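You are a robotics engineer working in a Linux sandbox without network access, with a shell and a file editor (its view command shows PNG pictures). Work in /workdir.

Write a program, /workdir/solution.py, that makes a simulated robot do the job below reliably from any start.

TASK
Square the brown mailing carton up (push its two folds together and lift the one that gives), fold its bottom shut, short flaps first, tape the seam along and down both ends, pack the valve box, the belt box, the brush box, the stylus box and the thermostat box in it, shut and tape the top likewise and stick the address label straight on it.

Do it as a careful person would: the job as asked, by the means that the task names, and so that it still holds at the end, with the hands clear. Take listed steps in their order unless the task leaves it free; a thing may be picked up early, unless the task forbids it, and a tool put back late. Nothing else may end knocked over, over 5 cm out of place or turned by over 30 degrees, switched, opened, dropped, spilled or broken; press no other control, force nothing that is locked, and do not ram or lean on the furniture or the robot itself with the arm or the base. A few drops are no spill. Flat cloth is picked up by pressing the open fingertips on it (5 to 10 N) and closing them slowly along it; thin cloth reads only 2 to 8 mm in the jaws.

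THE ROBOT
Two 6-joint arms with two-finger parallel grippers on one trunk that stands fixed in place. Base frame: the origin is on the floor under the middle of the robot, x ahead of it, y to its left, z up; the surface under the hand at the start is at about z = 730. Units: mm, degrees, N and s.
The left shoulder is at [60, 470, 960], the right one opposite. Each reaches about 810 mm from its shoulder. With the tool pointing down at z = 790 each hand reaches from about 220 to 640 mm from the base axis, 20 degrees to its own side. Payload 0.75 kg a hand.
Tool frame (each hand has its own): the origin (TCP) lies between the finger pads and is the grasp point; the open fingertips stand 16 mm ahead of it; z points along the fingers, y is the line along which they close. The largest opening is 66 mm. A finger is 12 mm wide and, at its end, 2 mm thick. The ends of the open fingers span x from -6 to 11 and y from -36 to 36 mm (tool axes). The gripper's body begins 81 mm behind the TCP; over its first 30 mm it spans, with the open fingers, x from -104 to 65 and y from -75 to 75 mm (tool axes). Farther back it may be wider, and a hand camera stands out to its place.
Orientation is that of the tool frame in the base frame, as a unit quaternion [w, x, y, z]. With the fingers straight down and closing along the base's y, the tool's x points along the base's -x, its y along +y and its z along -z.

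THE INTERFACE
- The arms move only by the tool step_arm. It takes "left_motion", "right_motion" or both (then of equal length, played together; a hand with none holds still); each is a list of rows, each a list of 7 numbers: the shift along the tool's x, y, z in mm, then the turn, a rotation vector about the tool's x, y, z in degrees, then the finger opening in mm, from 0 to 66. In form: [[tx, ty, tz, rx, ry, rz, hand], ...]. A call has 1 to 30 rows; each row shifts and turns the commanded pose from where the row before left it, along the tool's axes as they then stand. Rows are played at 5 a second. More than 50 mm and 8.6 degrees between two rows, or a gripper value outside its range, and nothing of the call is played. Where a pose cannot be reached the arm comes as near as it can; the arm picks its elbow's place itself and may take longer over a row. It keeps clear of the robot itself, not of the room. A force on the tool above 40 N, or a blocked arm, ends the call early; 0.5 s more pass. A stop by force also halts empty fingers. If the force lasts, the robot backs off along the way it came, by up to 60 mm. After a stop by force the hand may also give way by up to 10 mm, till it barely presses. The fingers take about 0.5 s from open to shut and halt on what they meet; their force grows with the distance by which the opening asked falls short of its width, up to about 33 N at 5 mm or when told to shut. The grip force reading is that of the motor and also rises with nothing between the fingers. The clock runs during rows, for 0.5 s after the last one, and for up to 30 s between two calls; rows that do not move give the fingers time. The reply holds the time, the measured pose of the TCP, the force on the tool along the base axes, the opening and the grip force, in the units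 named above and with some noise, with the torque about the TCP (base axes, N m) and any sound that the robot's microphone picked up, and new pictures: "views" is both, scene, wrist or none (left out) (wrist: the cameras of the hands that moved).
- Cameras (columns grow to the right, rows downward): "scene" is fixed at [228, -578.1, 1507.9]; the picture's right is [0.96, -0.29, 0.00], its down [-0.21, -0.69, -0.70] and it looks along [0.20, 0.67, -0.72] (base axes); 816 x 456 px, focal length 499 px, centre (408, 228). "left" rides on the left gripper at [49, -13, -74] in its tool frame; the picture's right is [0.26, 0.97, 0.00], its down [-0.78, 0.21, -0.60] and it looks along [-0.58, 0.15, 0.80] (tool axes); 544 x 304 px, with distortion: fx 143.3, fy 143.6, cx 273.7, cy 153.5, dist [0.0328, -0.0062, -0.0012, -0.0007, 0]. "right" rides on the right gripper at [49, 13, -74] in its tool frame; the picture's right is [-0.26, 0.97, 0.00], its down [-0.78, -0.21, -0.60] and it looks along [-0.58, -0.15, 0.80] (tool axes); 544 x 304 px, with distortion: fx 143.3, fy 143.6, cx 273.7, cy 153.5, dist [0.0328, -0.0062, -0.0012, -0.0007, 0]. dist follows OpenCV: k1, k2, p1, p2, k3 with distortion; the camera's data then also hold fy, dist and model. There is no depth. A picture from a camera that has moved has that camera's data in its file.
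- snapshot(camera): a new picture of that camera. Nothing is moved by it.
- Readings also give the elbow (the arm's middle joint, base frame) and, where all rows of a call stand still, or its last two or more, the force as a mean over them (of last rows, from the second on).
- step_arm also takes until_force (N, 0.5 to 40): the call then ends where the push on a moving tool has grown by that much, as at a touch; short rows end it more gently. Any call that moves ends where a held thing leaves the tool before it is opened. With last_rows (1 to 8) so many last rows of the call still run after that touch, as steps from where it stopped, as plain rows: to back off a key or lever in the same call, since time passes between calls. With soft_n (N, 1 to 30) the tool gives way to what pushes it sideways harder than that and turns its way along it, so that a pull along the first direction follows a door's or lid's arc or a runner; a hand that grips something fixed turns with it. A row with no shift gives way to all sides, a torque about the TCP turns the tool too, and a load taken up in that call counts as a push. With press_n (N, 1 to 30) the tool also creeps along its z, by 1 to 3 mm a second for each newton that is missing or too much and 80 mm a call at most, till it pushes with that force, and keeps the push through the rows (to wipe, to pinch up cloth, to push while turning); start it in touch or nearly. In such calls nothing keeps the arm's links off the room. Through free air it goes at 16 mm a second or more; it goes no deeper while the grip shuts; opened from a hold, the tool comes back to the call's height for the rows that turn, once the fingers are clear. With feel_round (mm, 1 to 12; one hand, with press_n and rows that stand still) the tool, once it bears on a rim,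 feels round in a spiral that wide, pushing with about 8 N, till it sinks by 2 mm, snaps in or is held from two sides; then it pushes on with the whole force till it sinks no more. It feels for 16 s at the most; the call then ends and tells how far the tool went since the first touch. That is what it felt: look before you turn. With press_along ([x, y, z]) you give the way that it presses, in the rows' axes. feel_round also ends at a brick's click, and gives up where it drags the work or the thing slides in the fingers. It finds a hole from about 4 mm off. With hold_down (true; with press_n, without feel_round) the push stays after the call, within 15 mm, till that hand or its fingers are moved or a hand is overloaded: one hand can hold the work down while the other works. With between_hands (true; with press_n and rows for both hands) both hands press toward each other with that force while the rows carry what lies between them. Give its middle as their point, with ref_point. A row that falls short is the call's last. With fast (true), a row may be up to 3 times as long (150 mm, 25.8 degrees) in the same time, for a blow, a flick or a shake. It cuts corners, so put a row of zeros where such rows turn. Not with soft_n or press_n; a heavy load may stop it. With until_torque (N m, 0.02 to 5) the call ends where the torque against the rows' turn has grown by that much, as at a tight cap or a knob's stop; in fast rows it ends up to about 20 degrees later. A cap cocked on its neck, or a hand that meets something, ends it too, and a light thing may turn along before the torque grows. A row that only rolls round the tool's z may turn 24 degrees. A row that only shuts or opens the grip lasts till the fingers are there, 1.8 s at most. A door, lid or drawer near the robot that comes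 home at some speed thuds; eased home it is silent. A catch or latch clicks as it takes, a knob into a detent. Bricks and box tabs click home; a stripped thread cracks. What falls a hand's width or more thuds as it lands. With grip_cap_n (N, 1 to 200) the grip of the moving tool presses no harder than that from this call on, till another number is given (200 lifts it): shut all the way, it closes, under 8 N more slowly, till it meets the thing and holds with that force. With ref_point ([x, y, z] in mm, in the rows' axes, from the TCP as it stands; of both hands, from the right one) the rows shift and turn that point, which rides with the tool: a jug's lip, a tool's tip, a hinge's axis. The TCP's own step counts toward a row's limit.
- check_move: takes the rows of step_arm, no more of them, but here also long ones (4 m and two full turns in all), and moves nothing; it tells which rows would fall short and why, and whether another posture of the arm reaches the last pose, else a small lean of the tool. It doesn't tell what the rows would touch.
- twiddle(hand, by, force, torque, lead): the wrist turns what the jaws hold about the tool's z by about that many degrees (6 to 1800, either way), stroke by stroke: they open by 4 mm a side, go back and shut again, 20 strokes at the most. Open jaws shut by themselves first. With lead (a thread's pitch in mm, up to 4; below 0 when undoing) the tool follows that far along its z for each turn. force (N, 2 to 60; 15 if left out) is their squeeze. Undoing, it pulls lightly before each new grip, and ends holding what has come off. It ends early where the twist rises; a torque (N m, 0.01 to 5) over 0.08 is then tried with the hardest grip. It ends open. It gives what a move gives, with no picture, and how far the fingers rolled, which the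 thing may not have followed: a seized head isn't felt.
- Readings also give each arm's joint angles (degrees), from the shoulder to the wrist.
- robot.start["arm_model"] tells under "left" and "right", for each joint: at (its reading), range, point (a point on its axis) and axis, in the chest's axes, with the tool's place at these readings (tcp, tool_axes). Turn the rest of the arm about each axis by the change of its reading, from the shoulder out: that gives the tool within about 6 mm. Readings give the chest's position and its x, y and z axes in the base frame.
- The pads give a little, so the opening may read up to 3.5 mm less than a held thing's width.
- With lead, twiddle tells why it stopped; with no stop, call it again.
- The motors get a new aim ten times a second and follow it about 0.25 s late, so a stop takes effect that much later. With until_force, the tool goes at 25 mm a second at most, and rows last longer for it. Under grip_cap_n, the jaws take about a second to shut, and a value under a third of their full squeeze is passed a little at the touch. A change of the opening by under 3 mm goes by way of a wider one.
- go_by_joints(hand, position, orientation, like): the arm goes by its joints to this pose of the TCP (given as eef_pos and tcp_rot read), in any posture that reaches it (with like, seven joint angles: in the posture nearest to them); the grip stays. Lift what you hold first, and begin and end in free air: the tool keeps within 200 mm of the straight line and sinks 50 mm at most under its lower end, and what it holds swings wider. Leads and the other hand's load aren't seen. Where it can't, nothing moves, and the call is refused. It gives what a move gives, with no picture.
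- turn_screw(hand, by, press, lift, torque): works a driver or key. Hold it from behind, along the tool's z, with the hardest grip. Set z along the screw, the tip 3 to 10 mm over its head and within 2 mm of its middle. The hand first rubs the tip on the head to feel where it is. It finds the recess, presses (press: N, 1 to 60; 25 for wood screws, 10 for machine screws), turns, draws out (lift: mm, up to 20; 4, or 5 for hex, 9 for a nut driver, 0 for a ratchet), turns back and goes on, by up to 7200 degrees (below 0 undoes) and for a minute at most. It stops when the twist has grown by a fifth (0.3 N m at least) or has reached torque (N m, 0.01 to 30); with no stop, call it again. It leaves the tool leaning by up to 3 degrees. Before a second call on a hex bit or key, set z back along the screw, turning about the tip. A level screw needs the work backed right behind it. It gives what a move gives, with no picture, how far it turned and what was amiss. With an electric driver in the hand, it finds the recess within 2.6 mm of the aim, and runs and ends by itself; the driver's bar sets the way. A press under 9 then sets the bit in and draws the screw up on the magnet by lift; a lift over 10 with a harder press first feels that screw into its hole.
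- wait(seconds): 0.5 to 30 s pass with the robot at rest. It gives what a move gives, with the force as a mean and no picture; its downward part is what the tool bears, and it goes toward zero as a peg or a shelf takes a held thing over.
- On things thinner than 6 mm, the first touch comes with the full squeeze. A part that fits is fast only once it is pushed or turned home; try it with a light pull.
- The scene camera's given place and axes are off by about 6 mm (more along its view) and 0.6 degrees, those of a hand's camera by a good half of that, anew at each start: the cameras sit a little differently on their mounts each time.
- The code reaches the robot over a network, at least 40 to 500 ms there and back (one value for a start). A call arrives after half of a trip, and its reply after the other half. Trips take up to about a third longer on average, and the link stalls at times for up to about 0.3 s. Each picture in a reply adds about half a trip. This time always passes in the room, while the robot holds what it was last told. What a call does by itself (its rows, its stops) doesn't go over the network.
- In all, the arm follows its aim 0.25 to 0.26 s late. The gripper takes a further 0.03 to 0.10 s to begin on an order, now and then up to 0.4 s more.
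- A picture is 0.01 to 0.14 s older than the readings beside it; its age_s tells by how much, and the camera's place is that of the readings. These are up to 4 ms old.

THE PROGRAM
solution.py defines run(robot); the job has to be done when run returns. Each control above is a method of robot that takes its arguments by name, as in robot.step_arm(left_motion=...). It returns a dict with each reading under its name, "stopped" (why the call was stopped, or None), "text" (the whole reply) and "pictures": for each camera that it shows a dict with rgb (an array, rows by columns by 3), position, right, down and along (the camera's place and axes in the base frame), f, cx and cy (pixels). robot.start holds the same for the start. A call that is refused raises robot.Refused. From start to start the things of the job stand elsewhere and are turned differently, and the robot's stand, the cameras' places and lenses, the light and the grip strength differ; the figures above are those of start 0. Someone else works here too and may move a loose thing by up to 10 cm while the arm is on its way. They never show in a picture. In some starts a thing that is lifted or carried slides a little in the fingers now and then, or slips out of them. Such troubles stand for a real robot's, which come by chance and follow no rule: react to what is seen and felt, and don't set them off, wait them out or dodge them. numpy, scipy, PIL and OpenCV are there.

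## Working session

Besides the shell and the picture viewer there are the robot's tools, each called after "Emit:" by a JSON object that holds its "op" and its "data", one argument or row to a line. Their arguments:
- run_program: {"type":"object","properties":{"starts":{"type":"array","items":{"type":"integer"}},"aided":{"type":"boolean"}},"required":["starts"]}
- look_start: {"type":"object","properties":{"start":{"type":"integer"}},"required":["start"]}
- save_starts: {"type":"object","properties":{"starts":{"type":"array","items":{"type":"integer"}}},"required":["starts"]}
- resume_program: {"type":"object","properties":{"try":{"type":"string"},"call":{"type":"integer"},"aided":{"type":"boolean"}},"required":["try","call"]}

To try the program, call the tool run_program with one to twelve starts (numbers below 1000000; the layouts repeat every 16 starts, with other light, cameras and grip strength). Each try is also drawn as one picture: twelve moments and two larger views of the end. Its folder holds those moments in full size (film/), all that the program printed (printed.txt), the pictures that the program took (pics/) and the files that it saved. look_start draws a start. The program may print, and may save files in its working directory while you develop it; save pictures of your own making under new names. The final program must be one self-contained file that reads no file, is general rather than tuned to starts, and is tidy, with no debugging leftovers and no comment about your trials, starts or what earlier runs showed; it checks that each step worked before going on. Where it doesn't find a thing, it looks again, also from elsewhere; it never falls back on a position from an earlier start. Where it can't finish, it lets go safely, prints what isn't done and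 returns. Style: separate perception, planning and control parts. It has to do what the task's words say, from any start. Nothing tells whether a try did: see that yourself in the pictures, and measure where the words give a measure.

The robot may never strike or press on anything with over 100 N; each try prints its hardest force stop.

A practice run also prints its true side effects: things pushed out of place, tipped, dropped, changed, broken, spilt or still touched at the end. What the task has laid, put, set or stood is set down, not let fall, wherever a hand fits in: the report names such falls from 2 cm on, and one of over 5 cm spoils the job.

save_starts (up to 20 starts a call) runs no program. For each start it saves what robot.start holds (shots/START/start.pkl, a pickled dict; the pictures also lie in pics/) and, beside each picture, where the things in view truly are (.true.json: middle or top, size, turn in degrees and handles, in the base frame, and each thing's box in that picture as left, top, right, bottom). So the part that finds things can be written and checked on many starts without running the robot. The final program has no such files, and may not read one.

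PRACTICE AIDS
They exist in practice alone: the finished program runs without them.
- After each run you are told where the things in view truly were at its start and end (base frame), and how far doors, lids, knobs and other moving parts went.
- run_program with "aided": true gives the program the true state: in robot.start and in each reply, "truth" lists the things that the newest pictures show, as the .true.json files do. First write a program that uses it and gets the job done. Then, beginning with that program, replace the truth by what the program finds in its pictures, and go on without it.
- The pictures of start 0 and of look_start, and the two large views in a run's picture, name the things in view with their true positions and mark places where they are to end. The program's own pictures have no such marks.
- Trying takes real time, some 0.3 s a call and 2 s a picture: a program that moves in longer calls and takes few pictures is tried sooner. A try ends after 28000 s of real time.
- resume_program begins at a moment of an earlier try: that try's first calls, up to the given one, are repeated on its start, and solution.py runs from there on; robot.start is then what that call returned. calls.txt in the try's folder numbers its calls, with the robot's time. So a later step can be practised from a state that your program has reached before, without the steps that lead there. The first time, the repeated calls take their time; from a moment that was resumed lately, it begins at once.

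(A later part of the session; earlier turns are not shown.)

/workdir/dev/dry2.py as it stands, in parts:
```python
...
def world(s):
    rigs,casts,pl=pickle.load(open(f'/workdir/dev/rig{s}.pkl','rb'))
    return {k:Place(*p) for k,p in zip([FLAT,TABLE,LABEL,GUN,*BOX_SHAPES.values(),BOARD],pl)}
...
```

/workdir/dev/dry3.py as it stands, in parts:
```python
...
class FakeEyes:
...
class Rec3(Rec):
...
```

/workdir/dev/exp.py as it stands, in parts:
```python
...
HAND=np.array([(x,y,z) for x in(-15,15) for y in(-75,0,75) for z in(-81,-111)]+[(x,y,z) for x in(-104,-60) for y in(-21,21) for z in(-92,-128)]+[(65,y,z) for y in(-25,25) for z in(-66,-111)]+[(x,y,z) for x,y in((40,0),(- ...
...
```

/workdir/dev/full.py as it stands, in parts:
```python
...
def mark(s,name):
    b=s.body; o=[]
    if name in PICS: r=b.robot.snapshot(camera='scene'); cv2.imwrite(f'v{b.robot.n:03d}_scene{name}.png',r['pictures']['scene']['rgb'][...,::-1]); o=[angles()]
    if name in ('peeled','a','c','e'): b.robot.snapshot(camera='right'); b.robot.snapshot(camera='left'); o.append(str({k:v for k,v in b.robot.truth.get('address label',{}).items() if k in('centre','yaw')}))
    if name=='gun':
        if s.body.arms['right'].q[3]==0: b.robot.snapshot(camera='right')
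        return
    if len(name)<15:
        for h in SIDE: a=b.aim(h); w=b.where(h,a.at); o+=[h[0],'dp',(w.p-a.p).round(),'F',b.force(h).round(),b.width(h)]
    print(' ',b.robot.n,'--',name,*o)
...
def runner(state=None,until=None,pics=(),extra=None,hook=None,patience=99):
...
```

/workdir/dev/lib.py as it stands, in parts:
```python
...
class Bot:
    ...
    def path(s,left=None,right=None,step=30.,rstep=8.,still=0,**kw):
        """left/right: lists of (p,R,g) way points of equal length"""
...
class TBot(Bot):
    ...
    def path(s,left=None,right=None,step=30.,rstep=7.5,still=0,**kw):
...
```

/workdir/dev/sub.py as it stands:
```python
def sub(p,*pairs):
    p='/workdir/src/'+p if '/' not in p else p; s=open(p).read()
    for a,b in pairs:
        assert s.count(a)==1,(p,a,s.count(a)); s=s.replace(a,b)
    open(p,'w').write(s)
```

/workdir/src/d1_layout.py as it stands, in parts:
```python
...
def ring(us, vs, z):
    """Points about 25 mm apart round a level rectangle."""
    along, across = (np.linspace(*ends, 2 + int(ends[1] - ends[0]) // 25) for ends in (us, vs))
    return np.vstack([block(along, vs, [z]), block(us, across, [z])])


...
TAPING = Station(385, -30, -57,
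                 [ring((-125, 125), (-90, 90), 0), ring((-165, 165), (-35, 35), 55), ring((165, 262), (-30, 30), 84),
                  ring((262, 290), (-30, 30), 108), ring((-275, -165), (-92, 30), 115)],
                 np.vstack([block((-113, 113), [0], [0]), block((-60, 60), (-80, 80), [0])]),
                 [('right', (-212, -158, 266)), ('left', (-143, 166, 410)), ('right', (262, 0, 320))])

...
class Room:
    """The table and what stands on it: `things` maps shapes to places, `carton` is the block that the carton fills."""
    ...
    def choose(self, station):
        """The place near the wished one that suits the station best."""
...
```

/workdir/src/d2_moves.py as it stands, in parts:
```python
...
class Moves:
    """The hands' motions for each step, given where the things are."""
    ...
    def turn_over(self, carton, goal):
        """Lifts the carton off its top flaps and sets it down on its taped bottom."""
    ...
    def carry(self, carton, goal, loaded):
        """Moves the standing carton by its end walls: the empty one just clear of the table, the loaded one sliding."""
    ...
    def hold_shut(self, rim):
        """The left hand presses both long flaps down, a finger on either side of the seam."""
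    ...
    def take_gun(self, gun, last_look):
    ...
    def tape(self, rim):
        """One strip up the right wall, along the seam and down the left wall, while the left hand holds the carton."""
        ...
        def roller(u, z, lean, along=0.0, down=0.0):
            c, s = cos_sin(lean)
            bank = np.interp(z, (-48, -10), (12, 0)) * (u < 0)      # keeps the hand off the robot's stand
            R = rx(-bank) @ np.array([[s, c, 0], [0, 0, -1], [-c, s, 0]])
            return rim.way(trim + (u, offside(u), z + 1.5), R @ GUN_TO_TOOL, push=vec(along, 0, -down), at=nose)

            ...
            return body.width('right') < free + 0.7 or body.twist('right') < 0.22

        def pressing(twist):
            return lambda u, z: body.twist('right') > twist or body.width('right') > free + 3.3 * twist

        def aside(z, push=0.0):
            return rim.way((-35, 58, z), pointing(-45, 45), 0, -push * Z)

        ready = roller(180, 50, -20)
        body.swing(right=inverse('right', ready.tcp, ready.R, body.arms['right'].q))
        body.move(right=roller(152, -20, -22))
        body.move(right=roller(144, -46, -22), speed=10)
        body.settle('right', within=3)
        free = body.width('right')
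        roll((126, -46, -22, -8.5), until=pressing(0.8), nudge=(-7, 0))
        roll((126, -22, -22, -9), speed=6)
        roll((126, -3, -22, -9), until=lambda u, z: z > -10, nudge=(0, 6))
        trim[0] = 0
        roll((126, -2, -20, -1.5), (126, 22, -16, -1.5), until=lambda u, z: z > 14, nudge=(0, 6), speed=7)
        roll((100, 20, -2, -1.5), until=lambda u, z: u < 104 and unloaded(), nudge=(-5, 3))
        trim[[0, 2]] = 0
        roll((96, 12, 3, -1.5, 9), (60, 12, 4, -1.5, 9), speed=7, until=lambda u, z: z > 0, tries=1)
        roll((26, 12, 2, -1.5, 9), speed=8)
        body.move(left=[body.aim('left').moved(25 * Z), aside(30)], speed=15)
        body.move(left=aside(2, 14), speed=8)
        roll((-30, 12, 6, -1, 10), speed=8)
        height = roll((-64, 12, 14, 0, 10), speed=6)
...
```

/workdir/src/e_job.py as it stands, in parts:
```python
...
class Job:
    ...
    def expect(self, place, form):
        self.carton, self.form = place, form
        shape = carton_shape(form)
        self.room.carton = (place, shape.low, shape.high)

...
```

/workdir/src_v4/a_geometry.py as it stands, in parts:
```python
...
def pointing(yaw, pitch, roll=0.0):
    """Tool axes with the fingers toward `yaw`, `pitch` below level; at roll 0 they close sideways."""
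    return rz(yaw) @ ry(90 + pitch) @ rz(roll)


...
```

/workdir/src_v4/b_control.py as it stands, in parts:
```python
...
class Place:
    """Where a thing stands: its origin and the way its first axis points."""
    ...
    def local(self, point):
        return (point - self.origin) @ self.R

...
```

```bash
cd /workdir; sed -n '/def tape(self, rim)/,/the label ----/p' src_v4/d2_moves.py; cd dev; python3 gv.py 071 2>&1 | cut -c1-420 | head -40
```

```text
    def tape(self, rim):
        """One strip up the right wall, along the seam and down the left wall, while the left hand holds the carton."""
        body, trim, nose = self.body, np.zeros(3), on_gun(GUN_ROLLER)

        def roller(u, z, lean, along=0.0, down=0.0):
            c, s = cos_sin(lean)
            R = np.array([[s, c, 0], [0, 0, -1], [-c, s, 0]])
            return rim.way(trim + (u, 0, z + 1.5), R @ GUN_TO_TOOL, push=vec(along, 0, -down), at=nose)

        def roll(*specs, speed=5, until=lambda u, z: True, nudge=(0, 0), tries=6):
            for _ in range(tries):
                body.move(right=[roller(*spec) for spec in specs], speed=speed, turn=4)
                u, v, z = rim.local(body.where('right', nose).p)
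                self.mark(f'{specs[-1]} {u:.0f} {v:.0f} {z - 1.5:.0f} {trim} {body.width("right")} {body.reply.get("heard")} {body.force("right")} {body.twist("right"):.2f} {body.reply["right_gripper_force"]}')
                trim[1] = np.clip(trim[1] - 0.6 * v, -25, 25)
                if body.width('right') > 28.5:
                    raise Trouble('the tape gun is caught')
                if until(u, z - 1.5):
                    return z - 1.5
                trim[[0, 2]] += nudge
                specs = specs[-1:]
            raise Trouble('the tape gun does not get round the corner')

        def unloaded():
            """A load on the roller twists the handle, which shows in the jaws' opening."""
            return body.width('right') < free + 0.7

        def pressing(twist):
            return lambda u, z: body.twist('right') > twist or body.width('right') > free + 4.3

        def aside(z, push=0.0):
            return rim.way((-35, 58, z), pointing(-45, 45), 0, -push * Z)

        ready = roller(180, 50, -8)
        body.swing(right=inverse('right', ready.tcp, ready.R, body.arms['right'].q))
        body.move(right=roller(152, -20, -8))
        body.move(right=roller(148, -50, -8), speed=10)
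        body.settle('right', within=3)
        free = body.width('right')
        roll((126, -51, -8, -8), until=pressing(0.9), nudge=(-7, 0))
        roll((126, -26, -8, -8), speed=6)
        roll((126, -7, -8, -8), until=lambda u, z: z > -14, nudge=(0, 6))
        trim[0] = 0
        roll((126, -2, -8, -1.5), (126, 22, -8, -1.5), until=lambda u, z: z > 14, nudge=(0, 6), speed=7)
        roll((100, 20, -8, -1.5), until=lambda u, z: u < 104 and unloaded(), nudge=(-5, 3))
        trim[[0, 2]] = 0
        roll((94, 12, -8, -1.5, 10), (56, 12, -6, -1.5, 10), speed=7, until=lambda u, z: z > 0, tries=1)
        roll((15, 12, -5, -1.5, 10), speed=8)
        body.move(left=[body.aim('left').moved(25 * Z), aside(30)], speed=15)
        body.move(left=aside(2, 14), speed=8)
        roll((-35, 12, 0, -1, 10), speed=8)
        height = roll((-64, 12, 14, 0, 10), speed=6)
        nose = on_gun(GUN_ROLLER + np.clip(height - 16, -8, 10) * X)      # how far the gun stands out of the hand, as felt
        roll((-94, 12, 35, 0, 8), speed=6)
        roll((-110, 12, 44, 0, 5), (-124, 5, 51, 0, 3), (-129, -10, 53, 0, 3), speed=4,
             until=lambda u, z: u < -118 and z < 0 and unloaded(), nudge=(-8, -2))
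        trim[0] = 0
        roll((-128, -14, 53, 8, 4), speed=4, until=pressing(0.55), nudge=(7, 0))
        roll((-129, -34, 53, 8.5, 5), speed=6)
        roll((-129, -53, 53, 8.5, 5), speed=6, until=lambda u, z: z < -42, nudge=(0, -7))
        trim[:] = 0
        body.move(right=roller(-127, -56, 32, 6.4, 4.8), speed=3, turn=4)
        body.move(right=[roller(-150, -52, 25), roller(-160, 30, 20), roller(-100, 70, 0)], speed=15)
        body.move(left=[aside(30), aside(110)])

    # ---- the label ----
071 18 172 taped 0.00 
   127,1,-60/-5 129,-0,-39/-4R 128,2,-19/-4R 117,10,13/-9 94,8,15/-3 56,10,14/2RR 24,9,15/1R -29,3,14/5RR -53,-2,14/14R -82,-4,15/37R -130,-5,-17/50R -126,-1,-24/46 -125,-6,-54/45 -126,-5,-76/45
071 18 246 taped 0.00 
   127,1,-56/-6 128,-0,-32/-5 127,2,-14/-5 122,3,18/-9 95,-0,20/-3 62,7,14/4RR 28,9,15/2R -24,11,14/6RR -53,14,15/14R -79,13,15/35 -127,-7,-20/51RR -123,3,-30/45S -125,-2,-57/44 -128,-3,-77/44
071 24 183 Trouble with " 
   128,6,-62/-3 130,6,-41/-2 127,6,-22/-3 123,11,8/-6 89,11,15/-3R 58,5,14/3RR 24,3,14/2R -28,2,14/6RR -43,0,14/18R -68,-1,15/42R -106,7,16/61R -109,4,16/62 -161,-2,-42/45 -166,3,-42/46 -176,4,-45/45 -182,5,-45/45
071 24 248 Trouble with " 
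   128,3,-58/-3 129,1,-41/-2 128,4,-21/-2 116,9,12/-8 90,9,14/-3 58,8,14/4RR 21,3,14/1R -33,-3,14/5RR -51,-5,14/17R -75,-6,14/41R -140,5,-28/48RR -148,6,-32/48 -155,7,-33/48 -164,8,-35/48 -169,6,-36/49 -179,8,-39/48
071 24 314 taped 0.00 
   128,5,-61/-2 127,3,-41/-2 127,8,-23/-2 117,11,12/-7 87,8,15/-3 56,5,15/3RR 25,0,13/2R -29,-0,14/6RR -48,-0,14/18R -72,-4,16/42R -143,-1,-18/49RR -125,8,-27/47 -125,1,-60/45 -129,2,-83/45
071 24 391 Trouble with " 
   129,17,-62/-2 129,19,-40/-1 130,19,-22/-1R 114,21,14/-8 88,16,15/-3 55,10,15/3RR 23,5,13/2R -32,4,14/5RR -49,1,14/17R -77,-2,14/40R -141,-1,-30/48R -149,2,-33/47 -156,1,-34/48 -165,4,-37/47 -173,-0,-36/48 -180,2,-39/48
071 25 225 taped 1.00 
   129,6,-61/-4 130,3,-42/-3R 129,6,-23/-4R 114,9,14/-9 91,9,14/-2 55,6,15/3RR 22,5,14/2R -33,4,14/6RR -54,2,14/16R -83,1,15/38R -133,1,-23/52R -125,4,-22/51R -124,4,-51/50R -124,5,-76/49
071 25 479 taped 1.00 
   127,4,-59/-5R 126,2,-39/-4SR 128,3,-21/-3R 119,5,12/-8 89,7,15/-3 58,-4,14/3RR 24,-6,14/1R -30,-5,14/6RR -52,-6,14/16R -83,-10,15/38R -130,-6,-22/51R -127,-8,-27/48R -127,-15,-57/47RSR -126,-18,-78/47S
071 28 201 taped 1.00 
   129,-1,-64/-5 130,-0,-41/-5R 128,4,-21/-5R 124,12,8/-7 95,12,14/-3 61,11,14/3RR 28,8,14/1R -28,-0,13/5RR -49,-2,14/15R -82,-4,15/37R -109,-2,14/59R -114,-2,15/60 -151,-8,-34/48 -123,1,-42/47R -124,-2,-64/45 -124,-1,-82/47
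071 28 428 taped 0.00 
   127,-5,-61/-4R 128,-6,-41/-3RSR 128,-2,-22/-3R 122,9,9/-7 93,7,15/-2R 58,5,14/3R 25,-5,14/1R -33,-5,14/5RR -52,-6,14/15R -82,-10,14/37R -130,-6,-19/51R -127,-9,-27/47 -126,-12,-56/47 -126,-12,-79/47S
071 28 502 taped 1.00 
   127,0,-57/-5R 128,4,-37/-4SR 127,9,-17/-5R 123,14,14/-8 94,11,16/-3 61,11,14/4RR 26,4,14/1R -29,3,14/5RR -56,-0,14/14R -88,-1,15/35R -126,1,-15/52R -126,1,-23/48R -127,-3,-55/46R -124,-3,-77/47SR
071 29 189 taped 1.00 
   129,8,-56/-5R 131,4,-37/-4R 128,7,-16/-5R 117,6,15/-9 92,7,16/-3 57,11,14/3RR 23,13,14/1R -30,11,14/6RR -59,12,15/14R -92,14,14/34R -132,6,-17/51R -124,7,-17/50R -123,9,-45/50R -124,7,-69/49
071 29 460 taped 1.00 
   127,3,-54/-6RSR 128,6,-31/-5SR 126,9,-12/-6R 115,9,20/-9 94,6,18/-3 59,9,15/3RR 26,12,14/1R -27,8,14/6RR -58,5,15/14R -92,5,15/34R -125,3,-13/52R -125,2,-11/52R -125,1,-46/49R -125,-0,-67/49SR
071 30 204 taped 1.00 
   127,-1,-60/-6 126,-1,-37/-5R 127,2,-20/-5 117,8,14/-9 95,7,14/-2 60,7,14/4RR 29,4,13/2R -28,3,14/6RR -56,2,14/15R -88,1,15/35R -127,0,-15/53R -125,3,-17/50R -126,1,-51/48R -124,-1,-74/49
071 30 459 taped 1.00 
   127,5,-61/-4R 126,3,-42/-4SR 129,6,-25/-3R 122,9,6/-6 121,6,9/2R 83,4,15/-2 56,-1,13/3RR 21,-4,14/1R -34,-4,14/5RR -53,-5,14/16R -80,-5,15/39R -135,-6,-27/51R -127,1,-25/50R -127,2,-52/48RSR -127,0,-82/48R
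071 31 244 taped 0.00 
   128,-7,-57/-4 129,-5,-37/-3 129,-4,-17/-3R 115,2,16/-9 93,3,14/-2 60,8,14/4RR 28,7,14/2R -28,8,14/6RR -57,5,14/15R -82,-2,15/38R -133,2,-22/50 -124,8,-25/47 -123,3,-56/46 -126,5,-80/45
071 31 316 taped 0.00 
   127,-5,-55/-4 128,-6,-37/-4R 129,-5,-18/-3R 114,5,16/-9 92,4,14/-3 57,8,15/3RR 24,8,15/2R -34,7,14/5RR -58,2,15/14R -82,-1,15/38R -134,4,-21/50 -125,7,-26/48 -126,4,-58/46 -126,3,-81/46
071 31 389 taped 0.43 
   127,-2,-59/-4 126,-3,-36/-3R 126,-3,-18/-3 110,6,16/-10 86,3,15/-4 53,7,14/2RR 23,8,14/2R -34,1,14/5RR -57,-1,14/15R -84,-2,15/38R -134,2,-21/50R -127,7,-26/47R -124,5,-55/47 -123,6,-78/46
071 31 462 taped 0.43 
   128,3,-56/-4 129,2,-37/-3R 127,3,-17/-3 113,8,18/-9R 89,5,15/-3 53,9,14/3RR 19,7,14/1R -38,7,14/5RR -61,2,15/14R -89,0,14/37R -138,1,-24/49R -126,7,-22/48 -126,3,-54/47 -126,4,-79/47
```

```bash
cd /workdir/dev; cat > cchk.py <<'E'
from dry3 import *
W=world(0); j=Job.__new__(Job); b=Rec3(); b.job=j; b.tag='tape'
j.body,j.eyes,j.room=b,FakeEyes(),Room(dict(W)); j.moves=m=Moves(b,j.room)
c=Place((385,-38,730),-56); j.expect(c,dict(rim=103,skew=0,left=90,right=90,near=90,far=90))
for f in (lambda:m.carry(c,c,True)),(lambda:m.turn_over(c,c)):
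  b.log=[]; f()
  for h in SIDE:
    P=np.vstack([rec[h][0].reshape(-1,3) for tag,where,swing,rec,carton in b.log if not swing]); L=c.local(P)
    for z in 60,80,100,120:
        Q=L[(L[:,2]<z)&(L[:,2]>z-20)]
        if len(Q)>3: print(h,z,Q[ConvexHull(Q[:,:2],qhull_options='QJ').vertices].round().astype(int).tolist())
E
python3 cchk.py
```

```text
left 60 [[-119, -31, 57], [-119, 31, 57], [-134, 31, 57], [-141, 31, 57], [-239, 25, 54], [-239, -25, 54], [-141, -31, 57], [-127, -31, 56], [-119, -31, 57]]
left 80 [[-278, 25, 78], [-278, -25, 78], [-200, -50, 78], [-193, -50, 78], [-178, -50, 76], [-110, -31, 69], [-110, -31, 71], [-110, -31, 71], [-110, 31, 69], [-110, 31, 71], [-178, 50, 78], [-178, 50, 76], [-193, 50, 78], [-200, 50, 78]]
left 100 [[-128, -31, 94], [-128, 31, 94], [-196, 50, 94], [-204, 50, 99], [-281, 25, 92], [-281, -25, 92], [-204, -50, 99], [-196, -50, 94]]
left 120 [[-289, 0, 115], [-285, -25, 120], [-237, -75, 120], [-229, -75, 119], [-204, -75, 105], [-160, -50, 105], [-131, -31, 117], [-131, 31, 117], [-160, 50, 107], [-204, 75, 105], [-209, 75, 105], [-219, 75, 105], [-225, 75, 118], [-237, 75, 120], [-285, 25, 120]]
right 60 [[144, -31, 60], [144, 31, 60], [133, 31, 60], [122, 31, 60], [122, 31, 60], [122, 31, 60], [122, -31, 60], [122, -31, 60], [128, -31, 60], [139, -31, 60]]
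right 80 [[131, -31, 70], [131, 31, 70], [120, 31, 70], [109, 31, 70], [109, 31, 70], [109, 31, 70], [109, -31, 70], [109, -31, 70], [114, -31, 70], [125, -31, 70]]
right 100 [[236, 25, 94], [169, 50, 99], [126, 31, 92], [126, -31, 92], [169, -50, 99], [236, -25, 94]]
right 120 [[191, -50, 101], [241, -25, 118], [241, 25, 118], [191, 50, 101], [184, 50, 101], [176, 50, 100], [141, 50, 119], [129, 31, 115], [129, -31, 115], [141, -50, 119], [141, -50, 119], [169, -50, 101], [185, -50, 101]]Traceback (most recent call last):
  File "/workdir/dev/cchk.py", line 6, in <module>
    b.log=[]; f()
              ~^^
  File "/workdir/dev/cchk.py", line 5, in <lambda>
    for f in (lambda:m.carry(c,c,True)),(lambda:m.turn_over(c,c)):
                                                ~~~~~~~~~~~^^^^^
  File "/workdir/src/d2_moves.py", line 236, in turn_over
    self.both(hands, (end + 150 * Z, goal.yaw, 180, steep, 45, 0))
    ~~~~~~~~~^^^^^^^^^^^^^^^^^^^^^^^^^^^^^^^^^^^^^^^^^^^^^^^^^^^^^
  File "/workdir/src/d2_moves.py", line 96, in both
    self.body.move(**{hand: [make(HANDS[hand], *spec) for spec in specs] for hand in hands}, **options)
    ~~~~~~~~~~~~~~^^^^^^^^^^^^^^^^^^^^^^^^^^^^^^^^^^^^^^^^^^^^^^^^^^^^^^^^^^^^^^^^^^^^^^^^^^^^^^^^^^^^^
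  File "/workdir/src/b_control.py", line 202, in move
    self.play({hand: self.arms[hand].solve(ways) for hand, ways in fine.items()}, still)
                     ~~~~~~~~~~~~~~~~~~~~~^^^^^^
  File "/workdir/src/b_control.py", line 114, in solve
    raise Trouble(f'the {self.hand} hand cannot reach {way.p.round()}')
exp.Trouble: the left hand cannot reach [301.  87. 868.]
```

```bash
cd /workdir/dev; cat > e1.py <<'E'
from sub import sub
sub('d2_moves.py',("np.interp(z, (-48, -10), (12, 0)) * (u < 0) ","np.interp(z, (-48, -10), (12, 0)) * np.interp(lean, (30, 52), (0, 1)) "),
("ready = roller(180, 50, -20)","ready = roller(180, 50, -14)"),
("roller(152, -20, -22)","roller(152, -20, -14)"),("roller(144, -46, -22)","roller(146, -46, -14)"),
("(126, -46, -22, -8.5)","(126, -46, -14, -8.5)"),("(126, -22, -22, -9)","(126, -22, -14, -9)"),("(126, -3, -22, -9)","(126, -3, -14, -9)"),
("(126, -2, -20, -1.5), (126, 22, -16, -1.5)","(126, -2, -14, -1.5), (126, 22, -12, -1.5)"))
sub('d1_layout.py',("""ring((165, 262), (-30, 30), 84),
                  ring((262, 290), (-30, 30), 108), ring((-275, -165), (-92, 30), 115)],""",
"""ring((165, 260), (-35, 35), 92),
                  ring((-281, -165), (-25, 25), 70), ring((-275, -165), (-92, 50), 115)],"""))
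E
PYTHONPATH=/workdir/dev python3 e1.py; (NOISE=1 python3 dry3.py 8 9 10 11 12 13 14 15 > /tmp/d1.txt 2>&1 &); NOISE=1 python3 dry3.py 0 1 2 3 4 5 6 7; sleep 15; cat /tmp/d1.txt; python3 tchk.py 0 2 4 12 14| tail -5
```

```text
time 866.5999999999992
spread_long_bo flare_long_flaps~ hands 0=24 1=24 2=24 3=24 4=24 5=24 6=24 7=24
tape_bottom tape hands 0=4 1=4 2=4 3=4 4=4 5=4 6=4 7=4
spread_long_to flare_long_flaps~ hands 0=24 1=24 2=24 3=24 4=24 5=24 6=24 7=24
tape_top tape hands 0=4 1=4 2=4 3=4 4=4 5=4 6=4 7=4
square_carton_ square_up r:handle 1=7 4=7 7=7
square_carton_ square_up r:gun 2=4
fold_long_top_ fold r:slab 2=9 4=7
tape_top carry l:slab 3=11
tape_top tape r:slab 3=12 6=12
stick_label_on carry l:slab 3=7
time 915.3999999999988
spread_long_bo flare_long_flaps~ hands 8=24 9=24 10=24 11=24 12=24 13=24 14=24 15=24
tape_bottom tape hands 8=4 9=4 10=4 11=4 12=4 13=4 14=4 15=4
spread_long_to flare_long_flaps~ hands 8=24 9=24 10=24 11=24 12=24 13=24 14=24 15=24
tape_top tape hands 8=4 9=4 10=4 11=4 12=4 13=4 14=4 15=4
tape_top tape r:slab 8=12 12=12
square_carton_ square_up r:gun 9=11
square_carton_ square_up r:handle 10=7
square_carton_ slide_flat~ l:q3 11=26
square_carton_ slide_flat l:q3 11=26
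pack_valve_box pick~ l:wall 11=13
square_carton_ square_up l:board 12=11 15=7
fold_long_top_ fold r:slab 12=8 15=9
stick_label_on carry l:slab 12=11
square_carton_ square_up l:box 15=6
0 [412. -35.] -59 103 slab 29 feeder 14 other 77 reach 547 [-212. -158.  187.] 182 slab 96 feeder 61 other 119 reach 546 [-212. -158.  266.]
2 [414. -33.] -58 103 slab 28 feeder 14 other 40 reach 545 [-212. -158.  187.] 182 slab 95 feeder 84 other 58 reach 545 [-212. -158.  266.]
4 [412. -35.] -59 103 slab 29 feeder 14 other 77 reach 547 [-212. -158.  187.] 182 slab 96 feeder 77 other 119 reach 546 [-212. -158.  266.]
12 [391. -19.] -54 103 slab 12 feeder 14 other 43 reach 537 [-212. -158.  187.] 182 slab 91 feeder 87 other 61 reach 537 [-212. -158.  266.]
14 [412. -35.] -59 103 slab 29 feeder 14 other 77 reach 547 [-212. -158.  187.] 182 slab 96 feeder 82 other 115 reach 546 [-212. -158.  266.]
```

```bash
cd /workdir/dev; cat > hchk.py <<'E'
from dry3 import *
W=world(0); j=Job.__new__(Job); b=Rec3(); b.job=j; b.tag='tape'
j.body,j.eyes,j.room=b,FakeEyes(),Room(dict(W)); j.moves=m=Moves(b,j.room)
c=j.room.choose(TAPING); j.expect(c,dict(rim=103,skew=0,left=90,right=90,near=90,far=90)); m.hold_shut(j.rim); m.take_gun(W[GUN],lambda:W[GUN]); b.log=[]; m.tape(j.rim)
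for tag,where,swing,rec,carton in b.log:
    D=np.array([np.linalg.norm(l[:,None]-r[None],axis=2) for l,r in zip(rec['left'][0],rec['right'][0])]); k=np.unravel_index(D.argmin(),D.shape)
    print(where,'%.0f'%D.min(),k[0],len(D),'l',k[1],j.rim.local(rec['left'][0][k[0],k[1]]).round(),'r',k[2],j.rim.local(rec['right'][0][k[0],k[2]]).round())
print(len(HAND))
E
python3 hchk.py
```

```text
tape:501 203 7 8 l 14 [-10.  11. 152.] r 72 [171.  22.  60.]
tape:502 172 2 3 l 12 [-21. -30. 152.] r 10 [145. -72. 138.]
tape:503 170 2 3 l 12 [-21. -30. 152.] r 10 [139. -72. 112.]
tape:506 151 3 4 l 12 [-21. -30. 152.] r 10 [119. -72. 112.]
tape:507 147 3 4 l 12 [-21. -30. 152.] r 10 [119. -72. 136.]
tape:508 146 2 4 l 12 [-21. -30. 152.] r 10 [119. -72. 150.]
tape:510 144 5 6 l 12 [-21. -30. 152.] r 10 [114. -72. 179.]
tape:511 95 5 6 l 12 [-21. -30. 152.] r 10 [ 61. -74. 173.]
tape:513 46 7 8 l 12 [-21. -30. 152.] r 10 [  5. -67. 160.]
tape:514 38 4 5 l 12 [-21. -30. 152.] r 10 [-24. -66. 162.]
tape:515 36 0 8 l 12 [-21. -30. 164.] r 10 [-24. -66. 162.]
tape:516 54 1 4 l 36 [-31.  56.  20.] r 72 [15. 29. 19.]
tape:517 25 6 8 l 40 [-33.  54.   6.] r 73 [-33.  30.   7.]
tape:518 18 2 6 l 12 [-52.  45. 152.] r 54 [-49.  28. 155.]
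tape:520 18 4 6 l 12 [-52.  45. 152.] r 48 [-46.  29. 157.]
tape:521 17 8 12 l 0 [-129.   46.   81.] r 44 [-128.   29.   78.]
tape:524 22 1 2 l 0 [-129.   46.   81.] r 44 [-137.   29.   69.]
tape:525 7 3 4 l 0 [-129.   46.   81.] r 46 [-130.   40.   85.]
tape:526 4 0 4 l 0 [-129.   46.   81.] r 46 [-129.   43.   79.]
tape:528 12 0 6 l 1 [-144.   61.  102.] r 48 [-139.   56.   94.]
tape:529 19 6 13 l 0 [-129.   46.   81.] r 44 [-120.   29.   83.]
tape:530 22 4 6 l 12 [-52.  45. 233.] r 52 [-41.  29. 223.]
36
```

```bash
cd /workdir/dev; cat > e1.py <<'E'
from sub import sub
sub('d2_moves.py',("pointing(-45, 45), 0, -push * Z)","pointing(-56, 42), 0, -push * Z)"))
sub('d1_layout.py',("('left', (-143, 166, 410))","('left', (-125, 191, 380))"))
E
PYTHONPATH=/workdir/dev python3 e1.py; python3 hchk.py; python3 tchk.py 0 1 3 12| tail -4; NOISE=1 python3 dry3.py 0 1 3 12
```

```text
tape:501 203 7 8 l 14 [-10.  11. 152.] r 72 [171.  22.  60.]
tape:502 172 2 3 l 12 [-21. -30. 152.] r 10 [145. -72. 138.]
tape:503 170 2 3 l 12 [-21. -30. 152.] r 10 [139. -72. 112.]
tape:506 151 4 5 l 12 [-21. -30. 152.] r 10 [119. -72. 112.]
tape:507 147 3 4 l 12 [-21. -30. 152.] r 10 [119. -72. 136.]
tape:508 146 2 4 l 12 [-21. -30. 152.] r 10 [119. -72. 150.]
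tape:510 144 5 6 l 12 [-21. -30. 152.] r 10 [114. -72. 179.]
tape:511 95 5 6 l 12 [-21. -30. 152.] r 10 [ 61. -74. 173.]
tape:513 46 7 8 l 12 [-21. -30. 152.] r 10 [  5. -67. 160.]
tape:514 38 4 5 l 12 [-21. -30. 152.] r 10 [-24. -66. 162.]
tape:515 36 0 10 l 12 [-21. -30. 164.] r 10 [-24. -66. 162.]
tape:516 54 1 4 l 36 [-32.  55.  20.] r 72 [15. 29. 19.]
tape:517 25 6 8 l 40 [-34.  54.   6.] r 73 [-33.  30.   7.]
tape:518 24 2 6 l 40 [-34.  54.   6.] r 69 [-36.  30.   9.]
tape:520 27 5 6 l 12 [-58.  55. 152.] r 48 [-60.  29. 158.]
tape:521 29 0 12 l 12 [-58.  55. 152.] r 48 [-70.  29. 159.]
tape:524 40 1 2 l 0 [-132.   68.   78.] r 44 [-137.   29.   69.]
tape:525 28 3 4 l 0 [-132.   68.   78.] r 46 [-130.   40.   85.]
tape:526 22 1 4 l 0 [-132.   68.   78.] r 46 [-128.   46.   73.]
tape:528 21 0 6 l 0 [-132.   68.   78.] r 48 [-139.   56.   94.]
tape:529 31 8 13 l 12 [-58.  55. 152.] r 48 [-69.  29. 165.]
tape:530 26 5 6 l 40 [-34.  54. 114.] r 44 [-41.  29. 119.]
36
0 [412. -27.] -58 103 slab 26 feeder 14 other 74 reach 549 [-212. -158.  187.] 182 slab 95 feeder 67 other 111 reach 549 [-212. -158.  266.]
1 [414. -27.] -58 103 slab 27 feeder 45 other 126 reach 549 [-212. -158.  187.] 182 slab 95 feeder 108 other 164 reach 549 [-212. -158.  266.]
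3 [369. -20.] -57 103 slab 11 feeder 31 other 107 reach 546 [-212. -158.  187.] 182 slab 90 feeder 103 other 137 reach 545 [-212. -158.  266.]
12 [391. -19.] -54 103 slab 12 feeder 14 other 43 reach 537 [-212. -158.  187.] 182 slab 91 feeder 87 other 61 reach 537 [-212. -158.  266.]
time 888.4999999999991
spread_long_bo flare_long_flaps~ hands 0=24 1=24 3=24 12=24
spread_long_to flare_long_flaps~ hands 0=24 1=24 3=24 12=24
square_carton_ square_up r:handle 1=7
turn_carton_ov turn_over l:slab 3=8
tape_top carry l:slab 3=11
tape_top tape r:slab 3=11 12=12
stick_label_on carry l:slab 3=2
fold_long_top_ fold r:slab 12=9
```

```bash
cd /workdir; cp -r src src_v5; cat > solution.py <<'E'
import sys; sys.path.insert(0,'/workdir/dev')
from full import *
run=runner(pics=(),patience=5)
E
sed -i "s/    if name in ('peeled','a','c','e'): b.robot/    if name in (): b.robot/" dev/full.py
```

```text
(no output)
```

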